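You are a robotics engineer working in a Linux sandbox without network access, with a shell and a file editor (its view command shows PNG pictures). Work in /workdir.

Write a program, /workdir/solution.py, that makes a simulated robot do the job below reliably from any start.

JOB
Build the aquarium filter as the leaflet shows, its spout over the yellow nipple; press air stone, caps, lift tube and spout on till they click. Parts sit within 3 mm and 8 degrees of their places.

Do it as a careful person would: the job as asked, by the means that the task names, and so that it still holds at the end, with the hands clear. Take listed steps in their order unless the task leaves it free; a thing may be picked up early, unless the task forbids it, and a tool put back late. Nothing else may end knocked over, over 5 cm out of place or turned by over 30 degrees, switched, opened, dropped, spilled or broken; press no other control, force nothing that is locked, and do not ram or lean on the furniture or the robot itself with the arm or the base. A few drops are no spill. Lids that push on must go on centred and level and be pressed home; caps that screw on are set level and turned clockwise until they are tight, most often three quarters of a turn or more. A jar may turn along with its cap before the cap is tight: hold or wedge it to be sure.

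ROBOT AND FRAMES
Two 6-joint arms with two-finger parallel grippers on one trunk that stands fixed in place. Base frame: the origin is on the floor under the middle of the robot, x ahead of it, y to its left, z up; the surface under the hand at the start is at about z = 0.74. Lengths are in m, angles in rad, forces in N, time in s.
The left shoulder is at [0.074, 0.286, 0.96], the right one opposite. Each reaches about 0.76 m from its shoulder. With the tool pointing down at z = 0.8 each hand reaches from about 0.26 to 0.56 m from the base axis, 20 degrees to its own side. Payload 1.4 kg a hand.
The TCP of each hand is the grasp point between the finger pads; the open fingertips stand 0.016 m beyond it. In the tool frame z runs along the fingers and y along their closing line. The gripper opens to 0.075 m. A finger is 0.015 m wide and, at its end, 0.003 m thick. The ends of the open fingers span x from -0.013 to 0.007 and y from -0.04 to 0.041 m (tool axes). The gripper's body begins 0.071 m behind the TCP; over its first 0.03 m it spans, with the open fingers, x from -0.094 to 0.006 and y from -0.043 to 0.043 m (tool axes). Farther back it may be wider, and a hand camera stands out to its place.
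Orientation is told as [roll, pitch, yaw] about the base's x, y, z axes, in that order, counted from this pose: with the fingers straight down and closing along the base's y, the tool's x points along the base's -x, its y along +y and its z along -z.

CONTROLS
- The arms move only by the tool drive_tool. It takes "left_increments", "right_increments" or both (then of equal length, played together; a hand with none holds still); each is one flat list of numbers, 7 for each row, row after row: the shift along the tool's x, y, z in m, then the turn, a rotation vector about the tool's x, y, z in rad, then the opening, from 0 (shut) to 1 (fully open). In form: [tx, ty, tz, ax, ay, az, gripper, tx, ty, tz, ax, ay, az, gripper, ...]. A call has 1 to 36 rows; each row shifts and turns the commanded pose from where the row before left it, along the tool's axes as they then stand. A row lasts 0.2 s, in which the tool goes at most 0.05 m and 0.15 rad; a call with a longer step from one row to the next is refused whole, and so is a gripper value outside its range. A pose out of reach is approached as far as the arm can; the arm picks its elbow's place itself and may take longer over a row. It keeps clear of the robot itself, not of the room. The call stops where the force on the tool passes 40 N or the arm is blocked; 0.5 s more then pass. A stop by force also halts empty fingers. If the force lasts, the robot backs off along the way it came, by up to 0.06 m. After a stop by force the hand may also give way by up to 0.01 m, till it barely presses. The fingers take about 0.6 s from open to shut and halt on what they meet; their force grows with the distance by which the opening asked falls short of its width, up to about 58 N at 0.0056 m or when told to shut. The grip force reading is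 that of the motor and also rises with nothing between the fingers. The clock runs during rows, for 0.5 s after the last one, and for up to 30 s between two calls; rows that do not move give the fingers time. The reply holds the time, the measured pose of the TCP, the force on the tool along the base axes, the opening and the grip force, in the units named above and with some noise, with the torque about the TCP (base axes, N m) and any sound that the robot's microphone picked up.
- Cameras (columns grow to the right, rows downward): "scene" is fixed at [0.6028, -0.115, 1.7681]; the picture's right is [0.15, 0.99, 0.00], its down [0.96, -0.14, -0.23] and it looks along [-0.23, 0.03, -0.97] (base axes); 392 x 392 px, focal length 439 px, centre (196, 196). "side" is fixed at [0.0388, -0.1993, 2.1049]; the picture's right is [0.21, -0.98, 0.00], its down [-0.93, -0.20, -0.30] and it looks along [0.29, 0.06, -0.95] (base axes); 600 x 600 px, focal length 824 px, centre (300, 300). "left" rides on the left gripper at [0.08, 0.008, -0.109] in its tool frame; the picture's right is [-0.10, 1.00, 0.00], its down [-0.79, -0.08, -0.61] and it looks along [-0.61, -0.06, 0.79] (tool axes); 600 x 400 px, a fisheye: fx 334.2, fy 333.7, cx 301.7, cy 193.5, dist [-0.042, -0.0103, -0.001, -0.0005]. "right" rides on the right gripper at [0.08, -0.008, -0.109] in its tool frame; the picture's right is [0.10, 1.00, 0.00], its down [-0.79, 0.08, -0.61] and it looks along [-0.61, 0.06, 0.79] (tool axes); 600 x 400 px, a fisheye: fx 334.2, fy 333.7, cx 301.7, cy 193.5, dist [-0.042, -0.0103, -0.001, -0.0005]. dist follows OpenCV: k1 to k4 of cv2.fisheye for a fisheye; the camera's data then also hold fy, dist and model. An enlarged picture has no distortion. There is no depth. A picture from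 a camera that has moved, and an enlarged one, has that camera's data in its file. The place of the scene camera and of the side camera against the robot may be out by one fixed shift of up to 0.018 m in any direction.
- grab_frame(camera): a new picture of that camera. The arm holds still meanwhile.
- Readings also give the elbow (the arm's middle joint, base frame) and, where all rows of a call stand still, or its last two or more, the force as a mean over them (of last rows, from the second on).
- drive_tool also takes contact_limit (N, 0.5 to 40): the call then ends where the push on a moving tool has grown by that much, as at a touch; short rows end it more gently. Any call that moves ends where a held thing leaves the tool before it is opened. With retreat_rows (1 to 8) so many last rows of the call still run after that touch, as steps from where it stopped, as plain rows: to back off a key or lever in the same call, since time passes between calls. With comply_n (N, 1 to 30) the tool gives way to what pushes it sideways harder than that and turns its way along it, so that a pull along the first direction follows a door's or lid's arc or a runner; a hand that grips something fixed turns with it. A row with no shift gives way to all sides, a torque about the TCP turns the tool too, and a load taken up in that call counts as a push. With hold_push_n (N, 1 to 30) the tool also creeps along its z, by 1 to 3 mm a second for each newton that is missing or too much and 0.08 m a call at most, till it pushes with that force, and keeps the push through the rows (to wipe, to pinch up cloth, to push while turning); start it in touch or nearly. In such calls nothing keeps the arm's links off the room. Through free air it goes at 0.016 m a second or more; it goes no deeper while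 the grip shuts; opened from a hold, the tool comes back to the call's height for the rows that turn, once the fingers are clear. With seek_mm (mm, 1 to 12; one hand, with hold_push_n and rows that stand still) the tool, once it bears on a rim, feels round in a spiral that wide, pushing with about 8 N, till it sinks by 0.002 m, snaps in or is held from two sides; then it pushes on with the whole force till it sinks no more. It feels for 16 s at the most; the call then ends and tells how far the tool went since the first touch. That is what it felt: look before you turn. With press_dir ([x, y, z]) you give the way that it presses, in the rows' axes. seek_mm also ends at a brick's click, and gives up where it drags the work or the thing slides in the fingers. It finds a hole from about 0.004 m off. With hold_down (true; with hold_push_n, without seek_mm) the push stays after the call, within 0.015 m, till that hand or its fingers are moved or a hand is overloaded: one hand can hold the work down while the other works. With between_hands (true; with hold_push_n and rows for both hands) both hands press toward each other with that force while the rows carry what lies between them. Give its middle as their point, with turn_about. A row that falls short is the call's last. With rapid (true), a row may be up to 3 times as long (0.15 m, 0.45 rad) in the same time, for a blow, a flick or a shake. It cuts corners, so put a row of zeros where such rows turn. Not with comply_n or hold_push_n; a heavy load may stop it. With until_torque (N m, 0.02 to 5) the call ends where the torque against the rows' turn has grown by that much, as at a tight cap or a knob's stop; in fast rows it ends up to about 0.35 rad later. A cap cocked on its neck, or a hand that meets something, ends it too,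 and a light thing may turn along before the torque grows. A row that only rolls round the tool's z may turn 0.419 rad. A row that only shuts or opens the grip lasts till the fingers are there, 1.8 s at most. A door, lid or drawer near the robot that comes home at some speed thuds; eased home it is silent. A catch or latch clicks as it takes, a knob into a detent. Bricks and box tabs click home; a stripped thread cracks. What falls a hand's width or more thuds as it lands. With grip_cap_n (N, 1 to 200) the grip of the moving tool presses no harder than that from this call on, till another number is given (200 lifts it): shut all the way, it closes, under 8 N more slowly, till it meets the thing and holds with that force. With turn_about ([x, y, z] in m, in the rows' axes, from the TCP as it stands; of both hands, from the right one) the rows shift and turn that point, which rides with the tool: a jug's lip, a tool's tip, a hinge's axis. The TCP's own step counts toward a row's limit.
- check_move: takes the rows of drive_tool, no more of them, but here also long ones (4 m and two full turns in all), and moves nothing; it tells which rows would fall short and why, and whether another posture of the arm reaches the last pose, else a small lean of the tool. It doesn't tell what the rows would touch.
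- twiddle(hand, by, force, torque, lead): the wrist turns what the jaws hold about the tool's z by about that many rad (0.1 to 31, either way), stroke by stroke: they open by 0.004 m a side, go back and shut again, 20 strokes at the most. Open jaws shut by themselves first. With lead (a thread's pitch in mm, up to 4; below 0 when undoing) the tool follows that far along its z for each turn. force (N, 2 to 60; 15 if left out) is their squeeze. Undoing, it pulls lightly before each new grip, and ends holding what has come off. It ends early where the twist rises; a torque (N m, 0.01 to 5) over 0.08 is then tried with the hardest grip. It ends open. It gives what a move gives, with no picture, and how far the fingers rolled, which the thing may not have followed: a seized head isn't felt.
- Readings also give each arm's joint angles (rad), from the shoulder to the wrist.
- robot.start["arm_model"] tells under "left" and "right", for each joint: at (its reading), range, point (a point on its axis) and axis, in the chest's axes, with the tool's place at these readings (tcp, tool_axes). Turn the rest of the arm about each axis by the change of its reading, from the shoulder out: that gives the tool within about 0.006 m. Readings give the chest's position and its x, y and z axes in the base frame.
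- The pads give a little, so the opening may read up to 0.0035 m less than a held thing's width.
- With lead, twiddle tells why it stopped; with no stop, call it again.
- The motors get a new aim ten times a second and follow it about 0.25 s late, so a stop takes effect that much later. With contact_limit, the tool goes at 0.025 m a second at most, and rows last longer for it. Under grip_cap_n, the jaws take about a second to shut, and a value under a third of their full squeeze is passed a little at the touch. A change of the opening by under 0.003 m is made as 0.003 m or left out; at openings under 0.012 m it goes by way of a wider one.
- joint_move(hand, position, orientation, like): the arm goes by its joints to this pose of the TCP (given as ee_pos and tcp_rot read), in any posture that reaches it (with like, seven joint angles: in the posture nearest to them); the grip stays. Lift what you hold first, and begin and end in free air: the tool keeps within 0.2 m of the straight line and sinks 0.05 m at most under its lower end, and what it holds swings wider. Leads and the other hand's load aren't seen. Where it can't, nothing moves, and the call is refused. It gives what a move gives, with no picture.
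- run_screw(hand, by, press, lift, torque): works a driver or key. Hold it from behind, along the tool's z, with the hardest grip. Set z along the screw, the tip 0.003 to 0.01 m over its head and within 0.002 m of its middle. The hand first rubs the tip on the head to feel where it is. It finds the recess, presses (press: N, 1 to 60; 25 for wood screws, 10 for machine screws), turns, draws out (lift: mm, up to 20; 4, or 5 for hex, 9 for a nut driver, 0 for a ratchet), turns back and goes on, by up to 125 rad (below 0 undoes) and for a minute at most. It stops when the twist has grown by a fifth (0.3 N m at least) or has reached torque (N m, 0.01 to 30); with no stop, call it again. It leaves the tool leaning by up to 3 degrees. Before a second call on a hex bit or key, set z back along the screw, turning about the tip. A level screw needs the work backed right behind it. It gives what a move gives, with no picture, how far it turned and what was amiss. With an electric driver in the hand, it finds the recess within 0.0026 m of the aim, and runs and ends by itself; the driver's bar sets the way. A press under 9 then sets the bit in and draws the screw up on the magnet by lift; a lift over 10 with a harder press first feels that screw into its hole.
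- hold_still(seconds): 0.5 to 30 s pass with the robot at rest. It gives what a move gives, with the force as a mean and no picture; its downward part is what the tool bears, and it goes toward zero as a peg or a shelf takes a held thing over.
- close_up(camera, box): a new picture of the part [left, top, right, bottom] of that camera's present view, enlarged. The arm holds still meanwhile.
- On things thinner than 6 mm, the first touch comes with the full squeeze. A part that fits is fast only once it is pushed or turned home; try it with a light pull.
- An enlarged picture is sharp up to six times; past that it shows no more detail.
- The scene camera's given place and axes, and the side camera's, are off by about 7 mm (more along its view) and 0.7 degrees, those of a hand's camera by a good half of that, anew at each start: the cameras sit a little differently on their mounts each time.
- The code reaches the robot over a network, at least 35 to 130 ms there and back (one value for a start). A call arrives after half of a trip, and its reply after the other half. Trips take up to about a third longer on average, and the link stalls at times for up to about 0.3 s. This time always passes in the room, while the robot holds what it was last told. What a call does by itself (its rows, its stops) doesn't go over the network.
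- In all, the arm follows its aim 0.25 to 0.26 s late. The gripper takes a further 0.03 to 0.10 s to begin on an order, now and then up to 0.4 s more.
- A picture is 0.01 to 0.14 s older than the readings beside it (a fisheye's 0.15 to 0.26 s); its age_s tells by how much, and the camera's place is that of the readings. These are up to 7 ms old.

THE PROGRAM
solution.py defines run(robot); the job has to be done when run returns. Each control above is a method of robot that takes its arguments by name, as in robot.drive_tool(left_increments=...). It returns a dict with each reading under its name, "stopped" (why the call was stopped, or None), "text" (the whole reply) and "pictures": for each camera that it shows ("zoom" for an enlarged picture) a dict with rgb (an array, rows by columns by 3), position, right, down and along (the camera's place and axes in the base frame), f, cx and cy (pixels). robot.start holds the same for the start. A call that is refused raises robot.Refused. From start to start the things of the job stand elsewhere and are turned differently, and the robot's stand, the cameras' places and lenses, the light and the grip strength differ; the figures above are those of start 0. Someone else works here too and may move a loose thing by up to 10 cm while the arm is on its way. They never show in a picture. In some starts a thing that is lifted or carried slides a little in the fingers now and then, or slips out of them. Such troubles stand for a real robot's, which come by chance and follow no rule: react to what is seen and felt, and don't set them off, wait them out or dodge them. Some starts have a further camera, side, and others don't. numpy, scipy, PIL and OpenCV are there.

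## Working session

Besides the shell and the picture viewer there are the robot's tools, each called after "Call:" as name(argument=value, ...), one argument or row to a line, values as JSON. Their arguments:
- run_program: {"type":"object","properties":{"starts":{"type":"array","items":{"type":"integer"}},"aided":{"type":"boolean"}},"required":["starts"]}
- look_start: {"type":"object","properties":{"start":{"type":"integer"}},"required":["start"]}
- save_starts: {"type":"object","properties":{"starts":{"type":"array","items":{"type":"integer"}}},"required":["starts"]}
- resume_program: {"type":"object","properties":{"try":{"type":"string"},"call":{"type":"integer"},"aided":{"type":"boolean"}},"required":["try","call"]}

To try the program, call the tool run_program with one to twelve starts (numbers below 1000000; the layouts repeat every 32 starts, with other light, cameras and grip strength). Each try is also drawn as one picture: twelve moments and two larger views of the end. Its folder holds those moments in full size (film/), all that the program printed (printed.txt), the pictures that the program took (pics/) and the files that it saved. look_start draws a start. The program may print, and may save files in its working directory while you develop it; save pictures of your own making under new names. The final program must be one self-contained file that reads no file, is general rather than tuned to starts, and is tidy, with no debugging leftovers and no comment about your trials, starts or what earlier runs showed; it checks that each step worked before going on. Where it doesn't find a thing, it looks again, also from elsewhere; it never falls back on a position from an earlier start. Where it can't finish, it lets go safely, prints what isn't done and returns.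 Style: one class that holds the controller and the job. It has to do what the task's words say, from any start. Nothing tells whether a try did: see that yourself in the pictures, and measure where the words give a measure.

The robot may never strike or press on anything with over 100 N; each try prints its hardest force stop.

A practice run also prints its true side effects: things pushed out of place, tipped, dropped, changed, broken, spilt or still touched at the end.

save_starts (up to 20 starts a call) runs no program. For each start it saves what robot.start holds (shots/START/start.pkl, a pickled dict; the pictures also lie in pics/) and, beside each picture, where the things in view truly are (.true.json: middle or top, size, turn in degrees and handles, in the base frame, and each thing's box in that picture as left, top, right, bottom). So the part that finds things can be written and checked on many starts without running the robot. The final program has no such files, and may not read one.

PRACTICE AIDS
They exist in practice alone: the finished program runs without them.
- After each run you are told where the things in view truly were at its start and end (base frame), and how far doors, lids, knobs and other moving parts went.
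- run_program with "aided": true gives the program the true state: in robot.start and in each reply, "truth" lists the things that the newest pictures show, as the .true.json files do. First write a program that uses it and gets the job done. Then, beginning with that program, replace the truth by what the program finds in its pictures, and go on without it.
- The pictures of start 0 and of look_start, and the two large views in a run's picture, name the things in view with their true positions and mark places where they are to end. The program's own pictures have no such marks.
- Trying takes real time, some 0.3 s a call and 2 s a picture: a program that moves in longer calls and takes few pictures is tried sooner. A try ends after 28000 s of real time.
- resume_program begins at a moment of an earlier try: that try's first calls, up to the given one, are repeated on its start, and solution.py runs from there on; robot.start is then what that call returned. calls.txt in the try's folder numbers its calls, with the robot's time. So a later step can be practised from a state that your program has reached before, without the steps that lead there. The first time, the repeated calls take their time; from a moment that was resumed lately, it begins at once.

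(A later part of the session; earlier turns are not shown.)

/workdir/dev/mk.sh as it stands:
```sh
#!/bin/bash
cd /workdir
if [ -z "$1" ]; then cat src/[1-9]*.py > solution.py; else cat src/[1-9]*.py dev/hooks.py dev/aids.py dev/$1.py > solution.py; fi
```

```bash
cd /workdir; cat src/60_move.py src/65_plan.py; cat dev/hooks.py dev/x5.py
```

```text
    # ------------------------------------------------------------ moving

    def note(self, reply):
        for hand, arm in self.arms.items():
            arm.q, arm.opening = read_joints(reply, hand), reply[hand + '_gripper_width']
            arm.force = np.array(reply[hand + '_contact_force'])
        self.clicks += any(sound in reply['text'] for sound in ('snap', 'click'))
        self.thuds += 'thud' in reply['text']
        return reply

    def joint_errors(self, hand, q, heading=0.0):
        return error_causes(hand, q, heading) @ (USUAL_ERRORS + self.values[self.errors[hand][6:30]])

    def joints_for(self, hand, tool):
        """The joint readings at which the tool truly has this pose."""
        true = backward(hand, inverse(self.arm_mount(hand)) @ tool)
        q = true - self.values[self.errors[hand][6:12]]
        return true - self.joint_errors(hand, q) if joint_room(q) > 0 else q

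    def tool_at(self, hand, q):
        return self.arm_mount(hand) @ forward(hand, q + self.joint_errors(hand, q))

    def play(self, hand, q, heading):
        """How far the links trail the motors after a move with this heading."""
        return self.joint_errors(hand, q) - self.joint_errors(hand, q, heading)

    def posture(self, hand):
        arm = self.arms[hand]
        return arm.q - self.play(hand, arm.q, arm.heading)

    def relax(self):
        """Makes the places where the arms stand their commanded poses."""
        for hand, arm in self.arms.items():
            arm.aim, tool = arm.q, forward(hand, arm.q)
            turn = Rotation.from_matrix(tool[:3, :3] @ FINGERS_DOWN).as_euler('xyz')
            self.note(self.robot.joint_move(hand=hand, position=tool[:3, 3].tolist(),
                                            orientation=turn.tolist()))

    def drive(self, hand, aims, opening=None, **options):
        """Commands these joint angles, one set a row; False if a loose grip cut the move short."""
        arm = self.arms[hand]
        arm.order = arm.order if opening is None else opening
        aims = [q for a, b in zip([arm.aim, *aims], aims)
                for q in joint_line(a, b, int(0.76 * row_count(hand, a, b)) + 1)]
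        for first in range(0, len(aims), 36):
            batch = [arm.aim, *aims[first:first + 36]]
            rows = [[*tool_step(hand, a, b), arm.order / WIDEST] for a, b in zip(batch, batch[1:])]
            options[hand + '_increments'] = np.ravel(rows).tolist()
            reply = self.note(self.robot.drive_tool(**options))
            arm.aim = batch[-1]
            if reply['stopped']:
                self.relax()
                if 'left the tool' in reply['stopped']:
                    return False
                raise RuntimeError(f"the {hand} arm {reply['stopped']}")
            if 'leant on' in reply['text']:
                raise RuntimeError(f'the {hand} arm touched something')
            if 'out of reach' in reply['text']:
                self.relax()
        return True

    def follow(self, hand, path, speed=1.0, opening=None, free=True, restarts=12):
        """Runs smoothly through joint angles, with each joint led by what friction holds back."""
        arm = self.arms[hand]
        path = np.clip([self.posture(hand), *path], JOINT_LOW - (0, 0, 0.1, 0, 0, 0), JOINT_HIGH)
        lengths = np.array([row_count(hand, a, b) + 1e-9 for a, b in zip(path, path[1:])])
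        count = int(lengths.sum() / speed + 2.5)
        pace = np.minimum(np.minimum(np.arange(1, count + 1), np.arange(count, 0, -1)), 2.5)
        rows = np.transpose([np.interp(np.cumsum(pace) / pace.sum() * lengths.sum(),
                                       np.append(0, np.cumsum(lengths)), joint) for joint in path.T])
        lead, last, heading, aims = arm.aim - arm.q, path[0], arm.heading, []
        for q in [*rows, rows[-1]]:
            turning = abs(q - last) > 0.0008
            heading, last = np.where(turning, np.sign(q - last), heading), np.where(turning, q, last)
            change = np.where(last == path[0], arm.lag.mean(0), np.where(heading > 0, *arm.lag)) - lead
            lead = lead + change / max(1, abs(change).sum() / 0.035)
            aims.append(q + self.play(hand, q, heading) + lead)
        before, arm.push = arm.q, 0.0
        if not self.drive(hand, aims, opening):
            rest = path[min(norm(path - arm.q, axis=1).argmin() + 1, len(path) - 1):]
            if not restarts:
                raise RuntimeError(f'the {hand} hand keeps losing its grip')
            return self.follow(hand, rest, speed, opening, free, restarts - 1)
        far = np.ptp(path, axis=0) > 0.02
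        went = np.where(abs(arm.q - before) > 0.0005, arm.q - before, 0)
        arm.heading = np.where(far, heading, np.clip(arm.heading + went / PLAY, -1, 1))
        for lag, sign in zip(arm.lag, (1, -1)):
            ran = (heading == sign) & (last != path[0]) & free
            felt = sign * np.clip(sign * (arm.aim - arm.q), -FRICTION_LAG, 3 * FRICTION_LAG)
            lag[ran] += 0.35 * (felt - lag)[ran]

    def straight(self, hand, goal, speed=0.5, free=True):
        start = self.tool(hand)
        step = untwist(inverse(start) @ goal)
        count = int(norm(step[:3]) / 0.01 + norm(step[3:]) / 0.1) + 1
        slack = self.posture(hand) - self.joints_for(hand, start)
        self.follow(hand, [self.joints_for(hand, start @ twist(step * (i + 1) / count)) + slack
                           for i in range(count)], speed, free=free)

    def settle(self, hand, goal, tolerance, point=np.zeros(3), height_matters=1.0):
        """Goes straight to a pose and corrects till a point of the tool frame is at its place.

        The wrist makes the small corrections where it can, as it sticks less than the arm.
        """
        if joint_room(self.joints_for(hand, goal)) < -0.03:
            raise RuntimeError(f'the {hand} hand cannot reach its place')
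        weights = np.array([1, 1, height_matters])
        self.straight(hand, goal, 0.3)
        for attempt in range(12):
            place, q = moved(self.tool(hand), point), self.posture(hand)
            miss = (moved(goal, point) - place) * weights
            if norm(miss) < tolerance * (1 + attempt / 8):
                break
            slope = weights[:, None] * point_jacobian(hand, q + self.joint_errors(hand, q), place)
            slope[:, :3] = 0
            turn = np.linalg.solve(slope.T @ slope + 0.03 ** 2 * np.eye(6), slope.T @ miss)
            if norm(turn) < 0.02 and norm(miss - slope @ turn) < 0.8 * tolerance * (1 + attempt / 8):
                self.follow(hand, [q + 0.9 * turn])
            else:
                self.straight(hand, goal, 0.3)
        if norm(miss) > 5 * MM + tolerance:
            raise RuntimeError(f'the {hand} hand does not get to its place')
        return norm(miss)

    def set_fingers(self, hand, opening, **options):
        for _ in range(4):
            if self.drive(hand, [self.arms[hand].aim] * 4, opening, **options):
                break

    def obstacles(self, hand, own=None, parked=False, more=()):
        """Points on all that a hand has to keep off, each with an extra distance to keep."""
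        clouds = [(self.skin(thing), 0) for thing in self.others(own) if thing.hand != hand]
        clouds += [(points, 0) for points in more]
        if self.leaflet:
            clouds.append((self.leaflet.points, 3 * MM))
        other = OTHER[hand]
        q = PARKED[other] if parked else self.arms[other].q
        corners = np.vstack(gripper_corners(self.arms[other].opening))
        clouds += [(np.linspace(a, b, 6), radius) for a, b, radius in bones(other, q)]
        clouds.append((moved(self.tool_at(other, q), corners), 0.02))
        return Record(points=np.vstack([points for points, _ in clouds]),
                      pads=np.concatenate([np.full(len(points), pad) for points, pad in clouds]))

    def route_room(self, hand, path, world, opening):
        """The room round the hand and its load along a path, as the fingers go to an opening."""
        arm, load = self.arms[hand], self.held(hand)
        corners = np.vstack(gripper_corners(opening))
        if load:
            hold = inverse(self.tool(hand)) @ self.pose(load)
            corners = np.vstack([corners, moved(hold, SKIN[load.kind])])
        rooms = []
        for i, q in enumerate(path):
            tool, gape = self.tool_at(hand, q), np.interp(i, (0, 4), (arm.opening, opening))
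            rooms.append(min(hand_room(hand, q, tool, gape, world), free_height(tool, corners)))
            if load:
                rooms[-1] = min(rooms[-1], part_room(load.kind, tool @ hold, world))
        return np.array(rooms)

    def route(self, hand, goal, opening):
        """The shortest of some detours to the goal's joint angles that keeps off everything."""
        start, world = self.arms[hand].q, self.obstacles(hand)

        def detours(q):
            tool = self.tool_at(hand, q)
            lifted = [np.clip(self.joints_for(hand, raised(tool @ shift(0, 0, -back), up)),
                              JOINT_LOW, JOINT_HIGH)
                      for up, back in ((0.03, 0), (0.07, 0), (0.13, 0), (0.05, 0.06))]
            drawn_in = np.append(q[0], PARKED[hand][1:])
            return [[q], *([q, via] for via in lifted), [q, drawn_in], [q, lifted[1], drawn_in]]

        routes = [a + b[::-1] for a, b in itertools.product(detours(start), detours(goal))]
        best = -np.inf, None
        for stops in sorted(routes, key=lambda stops: norm(np.diff(stops, axis=0), axis=1).sum()):
            path = [start] + [q for a, b in zip(stops, stops[1:])
                              for q in joint_line(a, b, int(norm(b - a) / 0.06) + 1)]
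            rooms = self.route_room(hand, path, world, opening)
            tcp = np.array([forward(hand, q)[:3, 3] for q in path])
            wanted = np.minimum(*(rooms[end] - 2 * MM + 0.15 * norm(tcp - tcp[end], axis=1)
                                  for end in (0, -1)))
            best = max(best, ((rooms - np.minimum(wanted, 0.02)).min(), path), key=lambda b: b[0])
            if best[0] >= 0:
                break
        if best[0] < -0.015:
            raise RuntimeError(f'no free way for the {hand} hand')
        return best[1][1:]

    def travel(self, hand, goal, opening=None):
        arm = self.arms[hand]
        if abs(goal - arm.q).max() > 0.02:
            self.follow(hand, self.route(hand, goal, opening or arm.opening), opening=opening)
        elif opening:
            self.set_fingers(hand, opening)

    def back_off(self, hand):
        """Draws the open hand away from what it has let go of, along the roomiest line."""
        tool, world = self.tool(hand), self.obstacles(hand)

        def merit(goal):
            path = [self.joints_for(hand, pose) for pose in np.linspace(tool, goal, 7)[1:]]
            rooms = np.minimum(self.route_room(hand, path, world, self.arms[hand].opening), 0.015)
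            return rooms.mean() + rooms.min() + 0.1 * goal[2, 3] + min(joint_room(path[-1]), 0) / 10

        goals = [tool @ shift(*ry(angle)[2] * -HOVER) for angle in np.linspace(-1.6, 1.6, 11)]
        self.straight(hand, max(goals, key=merit))

    def park(self, hand):
        if abs(PARKED[hand] - self.arms[hand].q).max() > 0.1:
            self.travel(hand, PARKED[hand])

    # ------------------------------------------------------------ choosing grips

    def seat(self, kind, side):
        return self.pose(self.base) @ shift(0, side * POST_SPACING, STEPS[kind].seat)

    def strains(self, hand, tools):
        """How awkward tool poses are, or how like those in which a step keeps going wrong."""
        q = backward(hand, inverse(self.arm_mount(hand)) @ tools)
        gaps = [norm((tools - poses[hand]) * (2, 2, 2, 6), axis=(-2, -1)) for poses in self.mishaps]
        return (strain(q - self.joint_errors(hand, PARKED[hand]))
                + sum(np.exp(-gap ** 2) for gap in gaps[1:]))

    def site(self, kind, pose, worlds, seated=False, anew=False):
        """A place where a part is taken or left, with the least cost of each hand, grip and spin.

        Obstacles are reckoned with later, for the few choices that come into question.
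        """
        step, grips = STEPS[kind], GRIPS[kind]
        tools = pose @ np.array([grip.poses for grip in grips])
        down, lean = -tools[..., 2, 2], abs(tools[..., 2, 1])
        if seated:
            low, rise = step.falls[0], step.depth + 0.015
            usable = (down > 0.3) & (lean < 0.3) if anew else down > -0.1
            extra = (1.5 if step.clicks else 0.5) * (1 - down)
        else:
            low, rise = 0, HOVER
            heights = np.array([free_height(spun, grip.corners) for spun, grip in zip(tools, grips)])
            usable = (heights > 1.2 * MM) & (down > 0.5) & (lean < 0.72)
            extra = 4 * lean + np.exp(-abs(heights) / (2 * MM))
        floors = {hand: np.full(usable.shape, np.inf) for hand in SIDE}
        for hand, floor in floors.items():
            floor[usable] = extra[usable] + 0.65 * sum(
                self.strains(hand, raised(tools[usable], up)) for up in (low, rise))
        return Record(kind=kind, pose=pose, worlds=worlds, seated=seated, anew=anew, rise=rise,
                      floors=floors, ways={},
                      least={hand: floor.min(1) for hand, floor in floors.items()})

    def table_cost(self, site, way):
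        """What tight room adds to the cost of a way to take or to leave a resting part."""
        corners = way.grip.corners
        room = free_height(way.tool, corners[corners[:, 2] < -0.02])
        for up in (0, 0.02, HOVER):
            room = min(room, self.room_at(way.hand, raised(way.tool, up), way.gape,
                                          site.worlds[way.hand]))
            if room < 2 * MM:
                return np.inf
        return 2 * np.exp(-room / (5 * MM))

    def seat_cost(self, site, way):
        """The like at a seat, with the choice of how far over it the part is let go."""
        grip, step, best = way.grip, STEPS[site.kind], np.inf
        for fall, cost in zip(step.falls, 30 * (step.falls - step.falls[0])):
            if best < cost:
                break
            tool = raised(way.tool, fall)
            room = free_height(tool, grip.corners)
            for opening in (way.gape, grip.width):
                if room > 2.5 * MM:
                    room = min(room, self.room_at(way.hand, tool, opening, site.worlds[way.hand]))
            cost += 1.5 * np.exp(-room / (4 * MM)) if room > 2.5 * MM else np.inf
            if cost < best:
                best, way.fall = cost, fall
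        if step.clicks and best < np.inf:
            limit = press_limit(way.hand, self.joints_for(way.hand, way.tool), site.pose[:3, 3])
            best += (0.3 if site.anew else 0.03) * (FULL_PRESS - limit)
        return best

    def room_at(self, hand, tool, opening, world):
        return hand_room(hand, self.joints_for(hand, tool), tool, opening, world)

    def best_way(self, site, hand, index):
        """The best spin for one hand and one grip at a site."""
        if (hand, index) not in site.ways:
            grip, floors = GRIPS[site.kind][index], site.floors[hand][index]
            best = Record(cost=np.inf)
            for spin, gape in itertools.product(np.argsort(floors), GAPES):
                floor = floors[spin] + 50 * (GAPES[0] - gape)
                if floor < best.cost - 0.1:
                    way = Record(hand=hand, index=index, grip=grip, hold=grip.poses[spin],
                                 tool=site.pose @ grip.poses[spin], fall=0.0,
                                 gape=min(grip.width + gape, WIDEST))
                    way.cost = floor + (self.seat_cost if site.seated else self.table_cost)(site, way)
                    best = min(best, way, key=COST)
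            site.ways[hand, index], site.least[hand][index] = best, best.cost
        return site.ways[hand, index]

    def best_move(self, sites, limit=np.inf):
        """The cheapest hand and grip that serve at all of the sites, if one is under the limit."""
        best = Record(cost=np.inf)
        for count, (floor, hand, index) in enumerate(move_floors(sites)):
            if floor >= min(limit, best.cost - 0.1 - 0.01 * count):
                break
            cost, ways = GRIPS[sites[0].kind][index].cost, []
            for site in sites:
                if cost < min(limit, best.cost):
                    ways.append(self.best_way(site, hand, index))
                    cost += ways[-1].cost
            if cost < min(limit, best.cost):
                best = Record(take=ways[0], leave=ways[-1], goal=sites[-1], cost=cost)
        return best

    def worlds(self, thing, in_turn=False):
        """Each hand's obstacles; in the thing's turn, with all that is built in before it."""
        before = list(STEPS)[:list(STEPS).index(thing.kind)] if in_turn else []
        more = [moved(self.seat(kind, side), SKIN[kind])
                for kind in before for side in STEPS[kind].sides if (kind, side) not in self.placed]
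        return {hand: self.obstacles(hand, thing, True, more) for hand in SIDE}

    def taking_cost(self, thing, in_turn=False):
        return self.best_move([self.site(thing.kind, self.pose(thing), self.worlds(thing, in_turn))]).cost

    def stops(self, kind, worlds):
        return [self.site(kind, rest, worlds) for place in self.spare_places(worlds['left'])
                for rest in rest_poses(kind, place) if part_room(kind, rest, worlds['left']) > 0.012]

    def plan(self, thing, side, aside=False):
        """How to take a thing and where to: its seat or else a handier resting place."""
        worlds = self.worlds(thing, in_turn=True)
        origin = self.site(thing.kind, self.pose(thing), self.worlds(thing))
        goal = self.site(thing.kind, self.seat(thing.kind, side), worlds, seated=True)
        best = Record(cost=np.inf) if aside else self.best_move([origin, goal])
        if best.cost <= 4 + self.best_move([origin]).cost:
            return best
        stops = self.stops(thing.kind, worlds)
        stops.sort(key=lambda stop: move_floors([stop, goal])[0][0] + move_floors([origin, stop])[0][0])
        for stop in stops:
            first = move_floors([origin, stop])[0][0] + 2
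            onward = self.best_move([stop, goal], best.cost - 0.3 - first if first < np.inf else 0)
            if onward.cost < np.inf:
                move = self.best_move([origin, stop], best.cost - onward.cost - 2)
                move.cost += onward.cost + 2
                best = min(best, move, key=COST)
        for stop in stops:
            if best.cost == np.inf:
                best = self.best_move([origin, stop])
        return best

    def askew_pinch(self, thing):
        """The best way to pinch a lying thing as if it were turned a little."""
        pose, worlds, best = self.pose(thing), self.worlds(thing), Record(cost=np.inf)
        middle = moved(pose, HEIGHT[thing.kind] / 2 * UP)
        for turn in (0.3, -0.3, 0.55, -0.55):
            site = self.site(thing.kind, frame(rz(turn), middle) @ shift(*-middle) @ pose, worlds)
            move = self.best_move([site], best.cost - 5 * abs(turn))
            if move.cost < np.inf:
                best = move.take
                best.cost, best.hold = move.cost + 5 * abs(turn), inverse(pose) @ best.tool
                best.grip = Record(width=best.grip.width + 0.01 * abs(turn))
        return best

    def best_touch(self, thing, pose, holds, opening, rise):
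        """The best hand and pose, in a thing's frame, in which to come down on the thing."""
        ways, worlds = [], self.worlds(thing)
        for hand, hold in itertools.product(SIDE, holds):
            tool = pose @ hold
            room = self.room_at(hand, tool, opening, worlds[hand])
            cost = self.strains(hand, tool) + self.strains(hand, raised(tool, rise))
            ways.append(Record(hand=hand, hold=hold, tool=tool, gape=opening,
                               cost=cost + (3 * np.exp(-room / (3 * MM)) if room > 0 else np.inf)))
        return min(ways, key=COST)

    def top_touch(self, thing):
        """The best way to lay a fingertip on a standing thing; a hand on its side reaches far."""
        pose = self.pose(thing)
        top = np.append(pose[:2, 3], TABLE + HEIGHT[thing.kind] + 2 * MM)
        holds = [inverse(pose) @ frame(rz(heading) @ ry(-tilt) @ FINGERS_DOWN @ rz(roll), top)
                 @ shift(0, 0, -FINGERTIP) for heading in np.arange(-0.8, 0.9, 0.1)
                 for tilt in (0.8, 0.9, 1.0, 1.1, 1.2) for roll in (np.pi / 2, -np.pi / 2)]
        return self.best_touch(thing, pose, holds, MM, HOVER)

    def way_inward(self, thing, way):
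        """The roomiest shift that takes a thing, and the hand at it, some way toward the arm."""
        pose, world = self.pose(thing), self.worlds(thing)[way.hand]
        inward = (ROOT[way.hand] - pose[:3, 3]) * (0.08, 0.08, 0)

        def merit(angle):
            pull = shift(*rz(angle) @ inward)
            return min(part_room(thing.kind, pull @ pose, world),
                       self.room_at(way.hand, pull @ way.tool, way.gape, world)) - 0.01 * abs(angle)

        return shift(*rz(max(np.linspace(-1.2, 1.2, 9), key=merit)) @ inward)

    def spare_places(self, world):
        """Free places on the table round the base, the roomiest first."""
        places = moved(self.pose(self.base), np.array(list(itertools.product(
            np.arange(-0.16, 0.09, 0.03), np.arange(-0.27, 0.28, 0.03), [0]))))
        places = places[abs(places[:, 1]) < 0.22]
        low = world.points[world.points[:, 2] < TABLE + 0.06, :2]
        rooms = [min(norm(low - place[:2], axis=1).min(), 0.09) - 0.1 * norm(place[:2] - (0.36, 0))
                 for place in places]
        chosen = []
        for place in places[np.argsort(rooms)[::-1]]:
            if len(chosen) < 8 and all(norm(place - other) > 0.05 for other in chosen):
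                chosen.append(place)
        return chosen


import pickle,time,glob,json,os,traceback
np.set_printoptions(precision=1,suppress=True,linewidth=190)
LOG=open('log.txt','w');REPL=open('replies.pkl','wb');T0=time.time();CALLS=[0,0]
import builtins
def log(*a): builtins.print('[%d p%d %.0fs]'%(CALLS[0],CALLS[1],time.time()-T0),*a,file=LOG,flush=True)
class Spy:
    def __init__(s,r): s.r=r;s.start=r.start;s.Refused=r.Refused;s.truth=r.start.get('truth');s.last=r.start
    def __getattr__(s,n):
        def f(**k):
            r=getattr(s.r,n)(**k);CALLS[0]+=1;CALLS[1]+=bool(r.get('pictures'))
            pickle.dump((CALLS[0],n,k,{**r,'truth':None,'pictures':{c:{a:b for a,b in p.items() if a!='rgb'} for c,p in (r.get('pictures') or {}).items()}}),REPL);REPL.flush()
            if r.get('truth'): s.truth=r['truth']
            if 'time' in r: s.last=r
            ex=[l for l in r['text'].split('\n') if not l.startswith(('left_','right_','time','chest','left joints','right joints','stops so far'))]
            if r.get('stopped') or ex and not r.get('pictures'): log('   TEXT',n,r.get('stopped'),ex)
            return r
        return f
def wrap(name):
    old=getattr(FilterBuilder,name)
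    def deco(f): setattr(FilterBuilder,name,lambda s,*a,**k:f(s,lambda:old(s,*a,**k),*a,**k))
    return deco
@wrap('look')
def _(s,go,camera,points=None,**k):
    A=s.tool(camera) if camera in SIDE else np.eye(4);v=go()
    if v is None: log('look',camera,'none');return v
    d=((s.tool(camera) if camera in SIDE else A)-A)[:3,3]*1e3
    log('look',camera,d,' '.join('%s%s:%.2f/%.0f%%/%.0f'%('*' if t.hand else '+' if t.built else '',t.kind[:4],f.match,f.share*100,f.strain) for t in s.things for f in [v.fits.get(id(t))] if f and (t.hand or t is s.base or f.match<.5 or f.strain>25 or points is not None and not t.built)))
    cv2.imwrite('v%03d.jpg'%CALLS[1],draw(v,[(t.kind,s.pose(t)) for t in s.things],1,190));return v
@wrap('settle')
def _(s,go,*a,**k):
    n=CALLS[0];r=go();log('  settle tol %.1f miss %.1f in %d'%(a[2]*1e3,r*1e3,CALLS[0]-n));return r
def save(s,tag):
    r=s.robot;s.robot=None;s.posterior.factor=None;s.cameras={c:Record(**{**vars(v),'rgb':np.zeros(v.rgb.shape[:2]+(0,)),'traits':None}) for c,v in s.cameras.items()};pickle.dump((vars(s),CALLS),open('ck_%s.pkl'%tag,'wb'));s.robot=r;log('CHECKPOINT',tag)
def load(robot,path):
    s=FilterBuilder.__new__(FilterBuilder);d,c=pickle.load(open(path,'rb'));vars(s).update(d);CALLS[:]=c;s.robot=robot;return s
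def rel_truth(s,kind):
    s.robot.grab_frame(camera='scene');L=fix_truth(s.robot.truth);b=np.array([t for t in L if 'base' in t['name']][0]['centre']);b[2]=.74
    return [((np.array(t['centre'])-b)*1e3,t['tilt'],t['foot_top_z']) for t in L if NAMES[t['name']]==kind and norm((t['centre']-b)[:2])<.075],b*1e3
VIEWS=open('views.pkl','wb');KEEP=[True]
@wrap('prepared')
def _(s,go,camera,picture):
    if KEEP[0]: pickle.dump((camera,{**picture,'rgb':cv2.imencode('.png',np.uint8(np.round(picture['rgb'])))[1]},{h:(a.q,a.heading,a.opening) for h,a in s.arms.items()}),VIEWS);VIEWS.flush()
    return go()
RESUME=None
def P(s,t): return (s.pose(t)[:3,3]-(0,0,TABLE))*1e3
def REL(s,t): return (inverse(s.pose(s.base))@s.pose(t))[:3,3]*1e3
def print(*a): log('PRINT',*a)
@wrap('plan')
def _(s,go,thing,side,aside=False):
    t=time.time();m=go()
    if m.cost<np.inf: log('PLAN',thing.kind,side,P(s,thing),'cost %.1f'%m.cost,m.take.hand,'seat' if m.goal.seated else 'RELAY %s'%(m.goal.pose[:3,3]*1e3),'tilts',np.degrees(np.arccos([-m.take.tool[2,2],-m.leave.tool[2,2]])),'fall',m.leave.fall,'w %.1f/%.1f'%(m.take.grip.width*1e3,m.take.grip.cost),'%.1fs'%(time.time()-t))
    else: log('PLAN',thing.kind,side,P(s,thing),'NONE')
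    return m
@wrap('lean')
def _(s,go,hand,point,force,*a,**k):
    r=go();t=s.held(hand);log('  lean %.0f'%force,REL(s,t) if t else '','F',s.arms[hand].force,'clicks',s.clicks);return r
@wrap('lower')
def _(s,go,thing,side,height):
    a=REL(s,thing);r=go();log('  lower',thing.kind,a,'->',REL(s,thing),'tilt',np.degrees(s.pose(thing)[:2,2]),'over %.1f'%(s.over_seat(thing,side)*1e3),r);return r
@wrap('grasp')
def _(s,go,thing,way):
    r=go();log('  grasp',thing.kind,way.hand,'w %.1f'%(s.arms[way.hand].opening*1e3));return r
@wrap('inspect')
def _(s,go,thing,side,*a,**k):
    r=go();log('INSPECT',thing.kind,side,REL(s,thing),r);return r
@wrap('take_stock')
def _(s,go,*a,**k):
    log('STOCK',a,k);r=go();KEEP[0]=False;log('STOCK done; missing',s.missing(),' '.join('%s%s'%(t.kind,P(s,t).round()) for t in s.things if not t.built));return r
@wrap('mosaic')
def _(s,go,camera):
    v=go();cv2.imwrite('m%03d_%s.jpg'%(CALLS[1],camera),draw(v,[(t.kind,s.pose(t)) for t in s.things],1,190));return v
@wrap('persist')
def _(s,go,action,*a,**k):
    if a and not(RESUME and a==s.at): s.at=a;s.sum_up();save(s,a[0][:5].replace(' ','')+str(a[1]))
    return go()
def run(robot):
    robot=Spy(robot)
    try:
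        if RESUME:
            B=load(robot,RESUME)
            seats=[(kind,side) for kind,step in STEPS.items() for side in step.sides]
            for seat in seats[seats.index(B.at):][:COUNT]:
                B.clicks=0
                if not B.persist(B.build_in,*seat): break
            B.persist(B.withdraw)
        else: FilterBuilder(robot).build()
    except Exception: log(traceback.format_exc());builtins.print('EXCEPTION')
    log('END')
COUNT=99
@wrap('tamp')
def _(s,go,thing,side): log('TAMP',thing.kind,side);return go()
for nm in ('top_touch','askew_pinch'):
  @wrap(nm)
  def _(s,go,thing):
    w=go();log('MAKESHIFT',thing.kind,P(s,thing),'%.1f'%w.cost,*((w.hand,s.joints_for(w.hand,w.tool)*100) if w.cost<np.inf else ()));return w
@wrap('check_nozzle')
def _(s,go,thing,view):
    A=s.pose(thing);m=support(view,thing);go();d=np.degrees(untwist(inverse(A)@s.pose(thing))[5])
    if abs(d)>1: log('NOZZLE %.1f'%d,m,support(view,thing))
```

```bash
cd /workdir; cp -r src old/src_027; dev/mk.sh x5; python3 -c "import ast;ast.parse(open('solution.py').read())"; rm -rf runs/023_*; df -h . | tail -1; grep -c "" solution.py
```

```text
/dev/vda        252G  4.7G   77G   6% /
2383
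```

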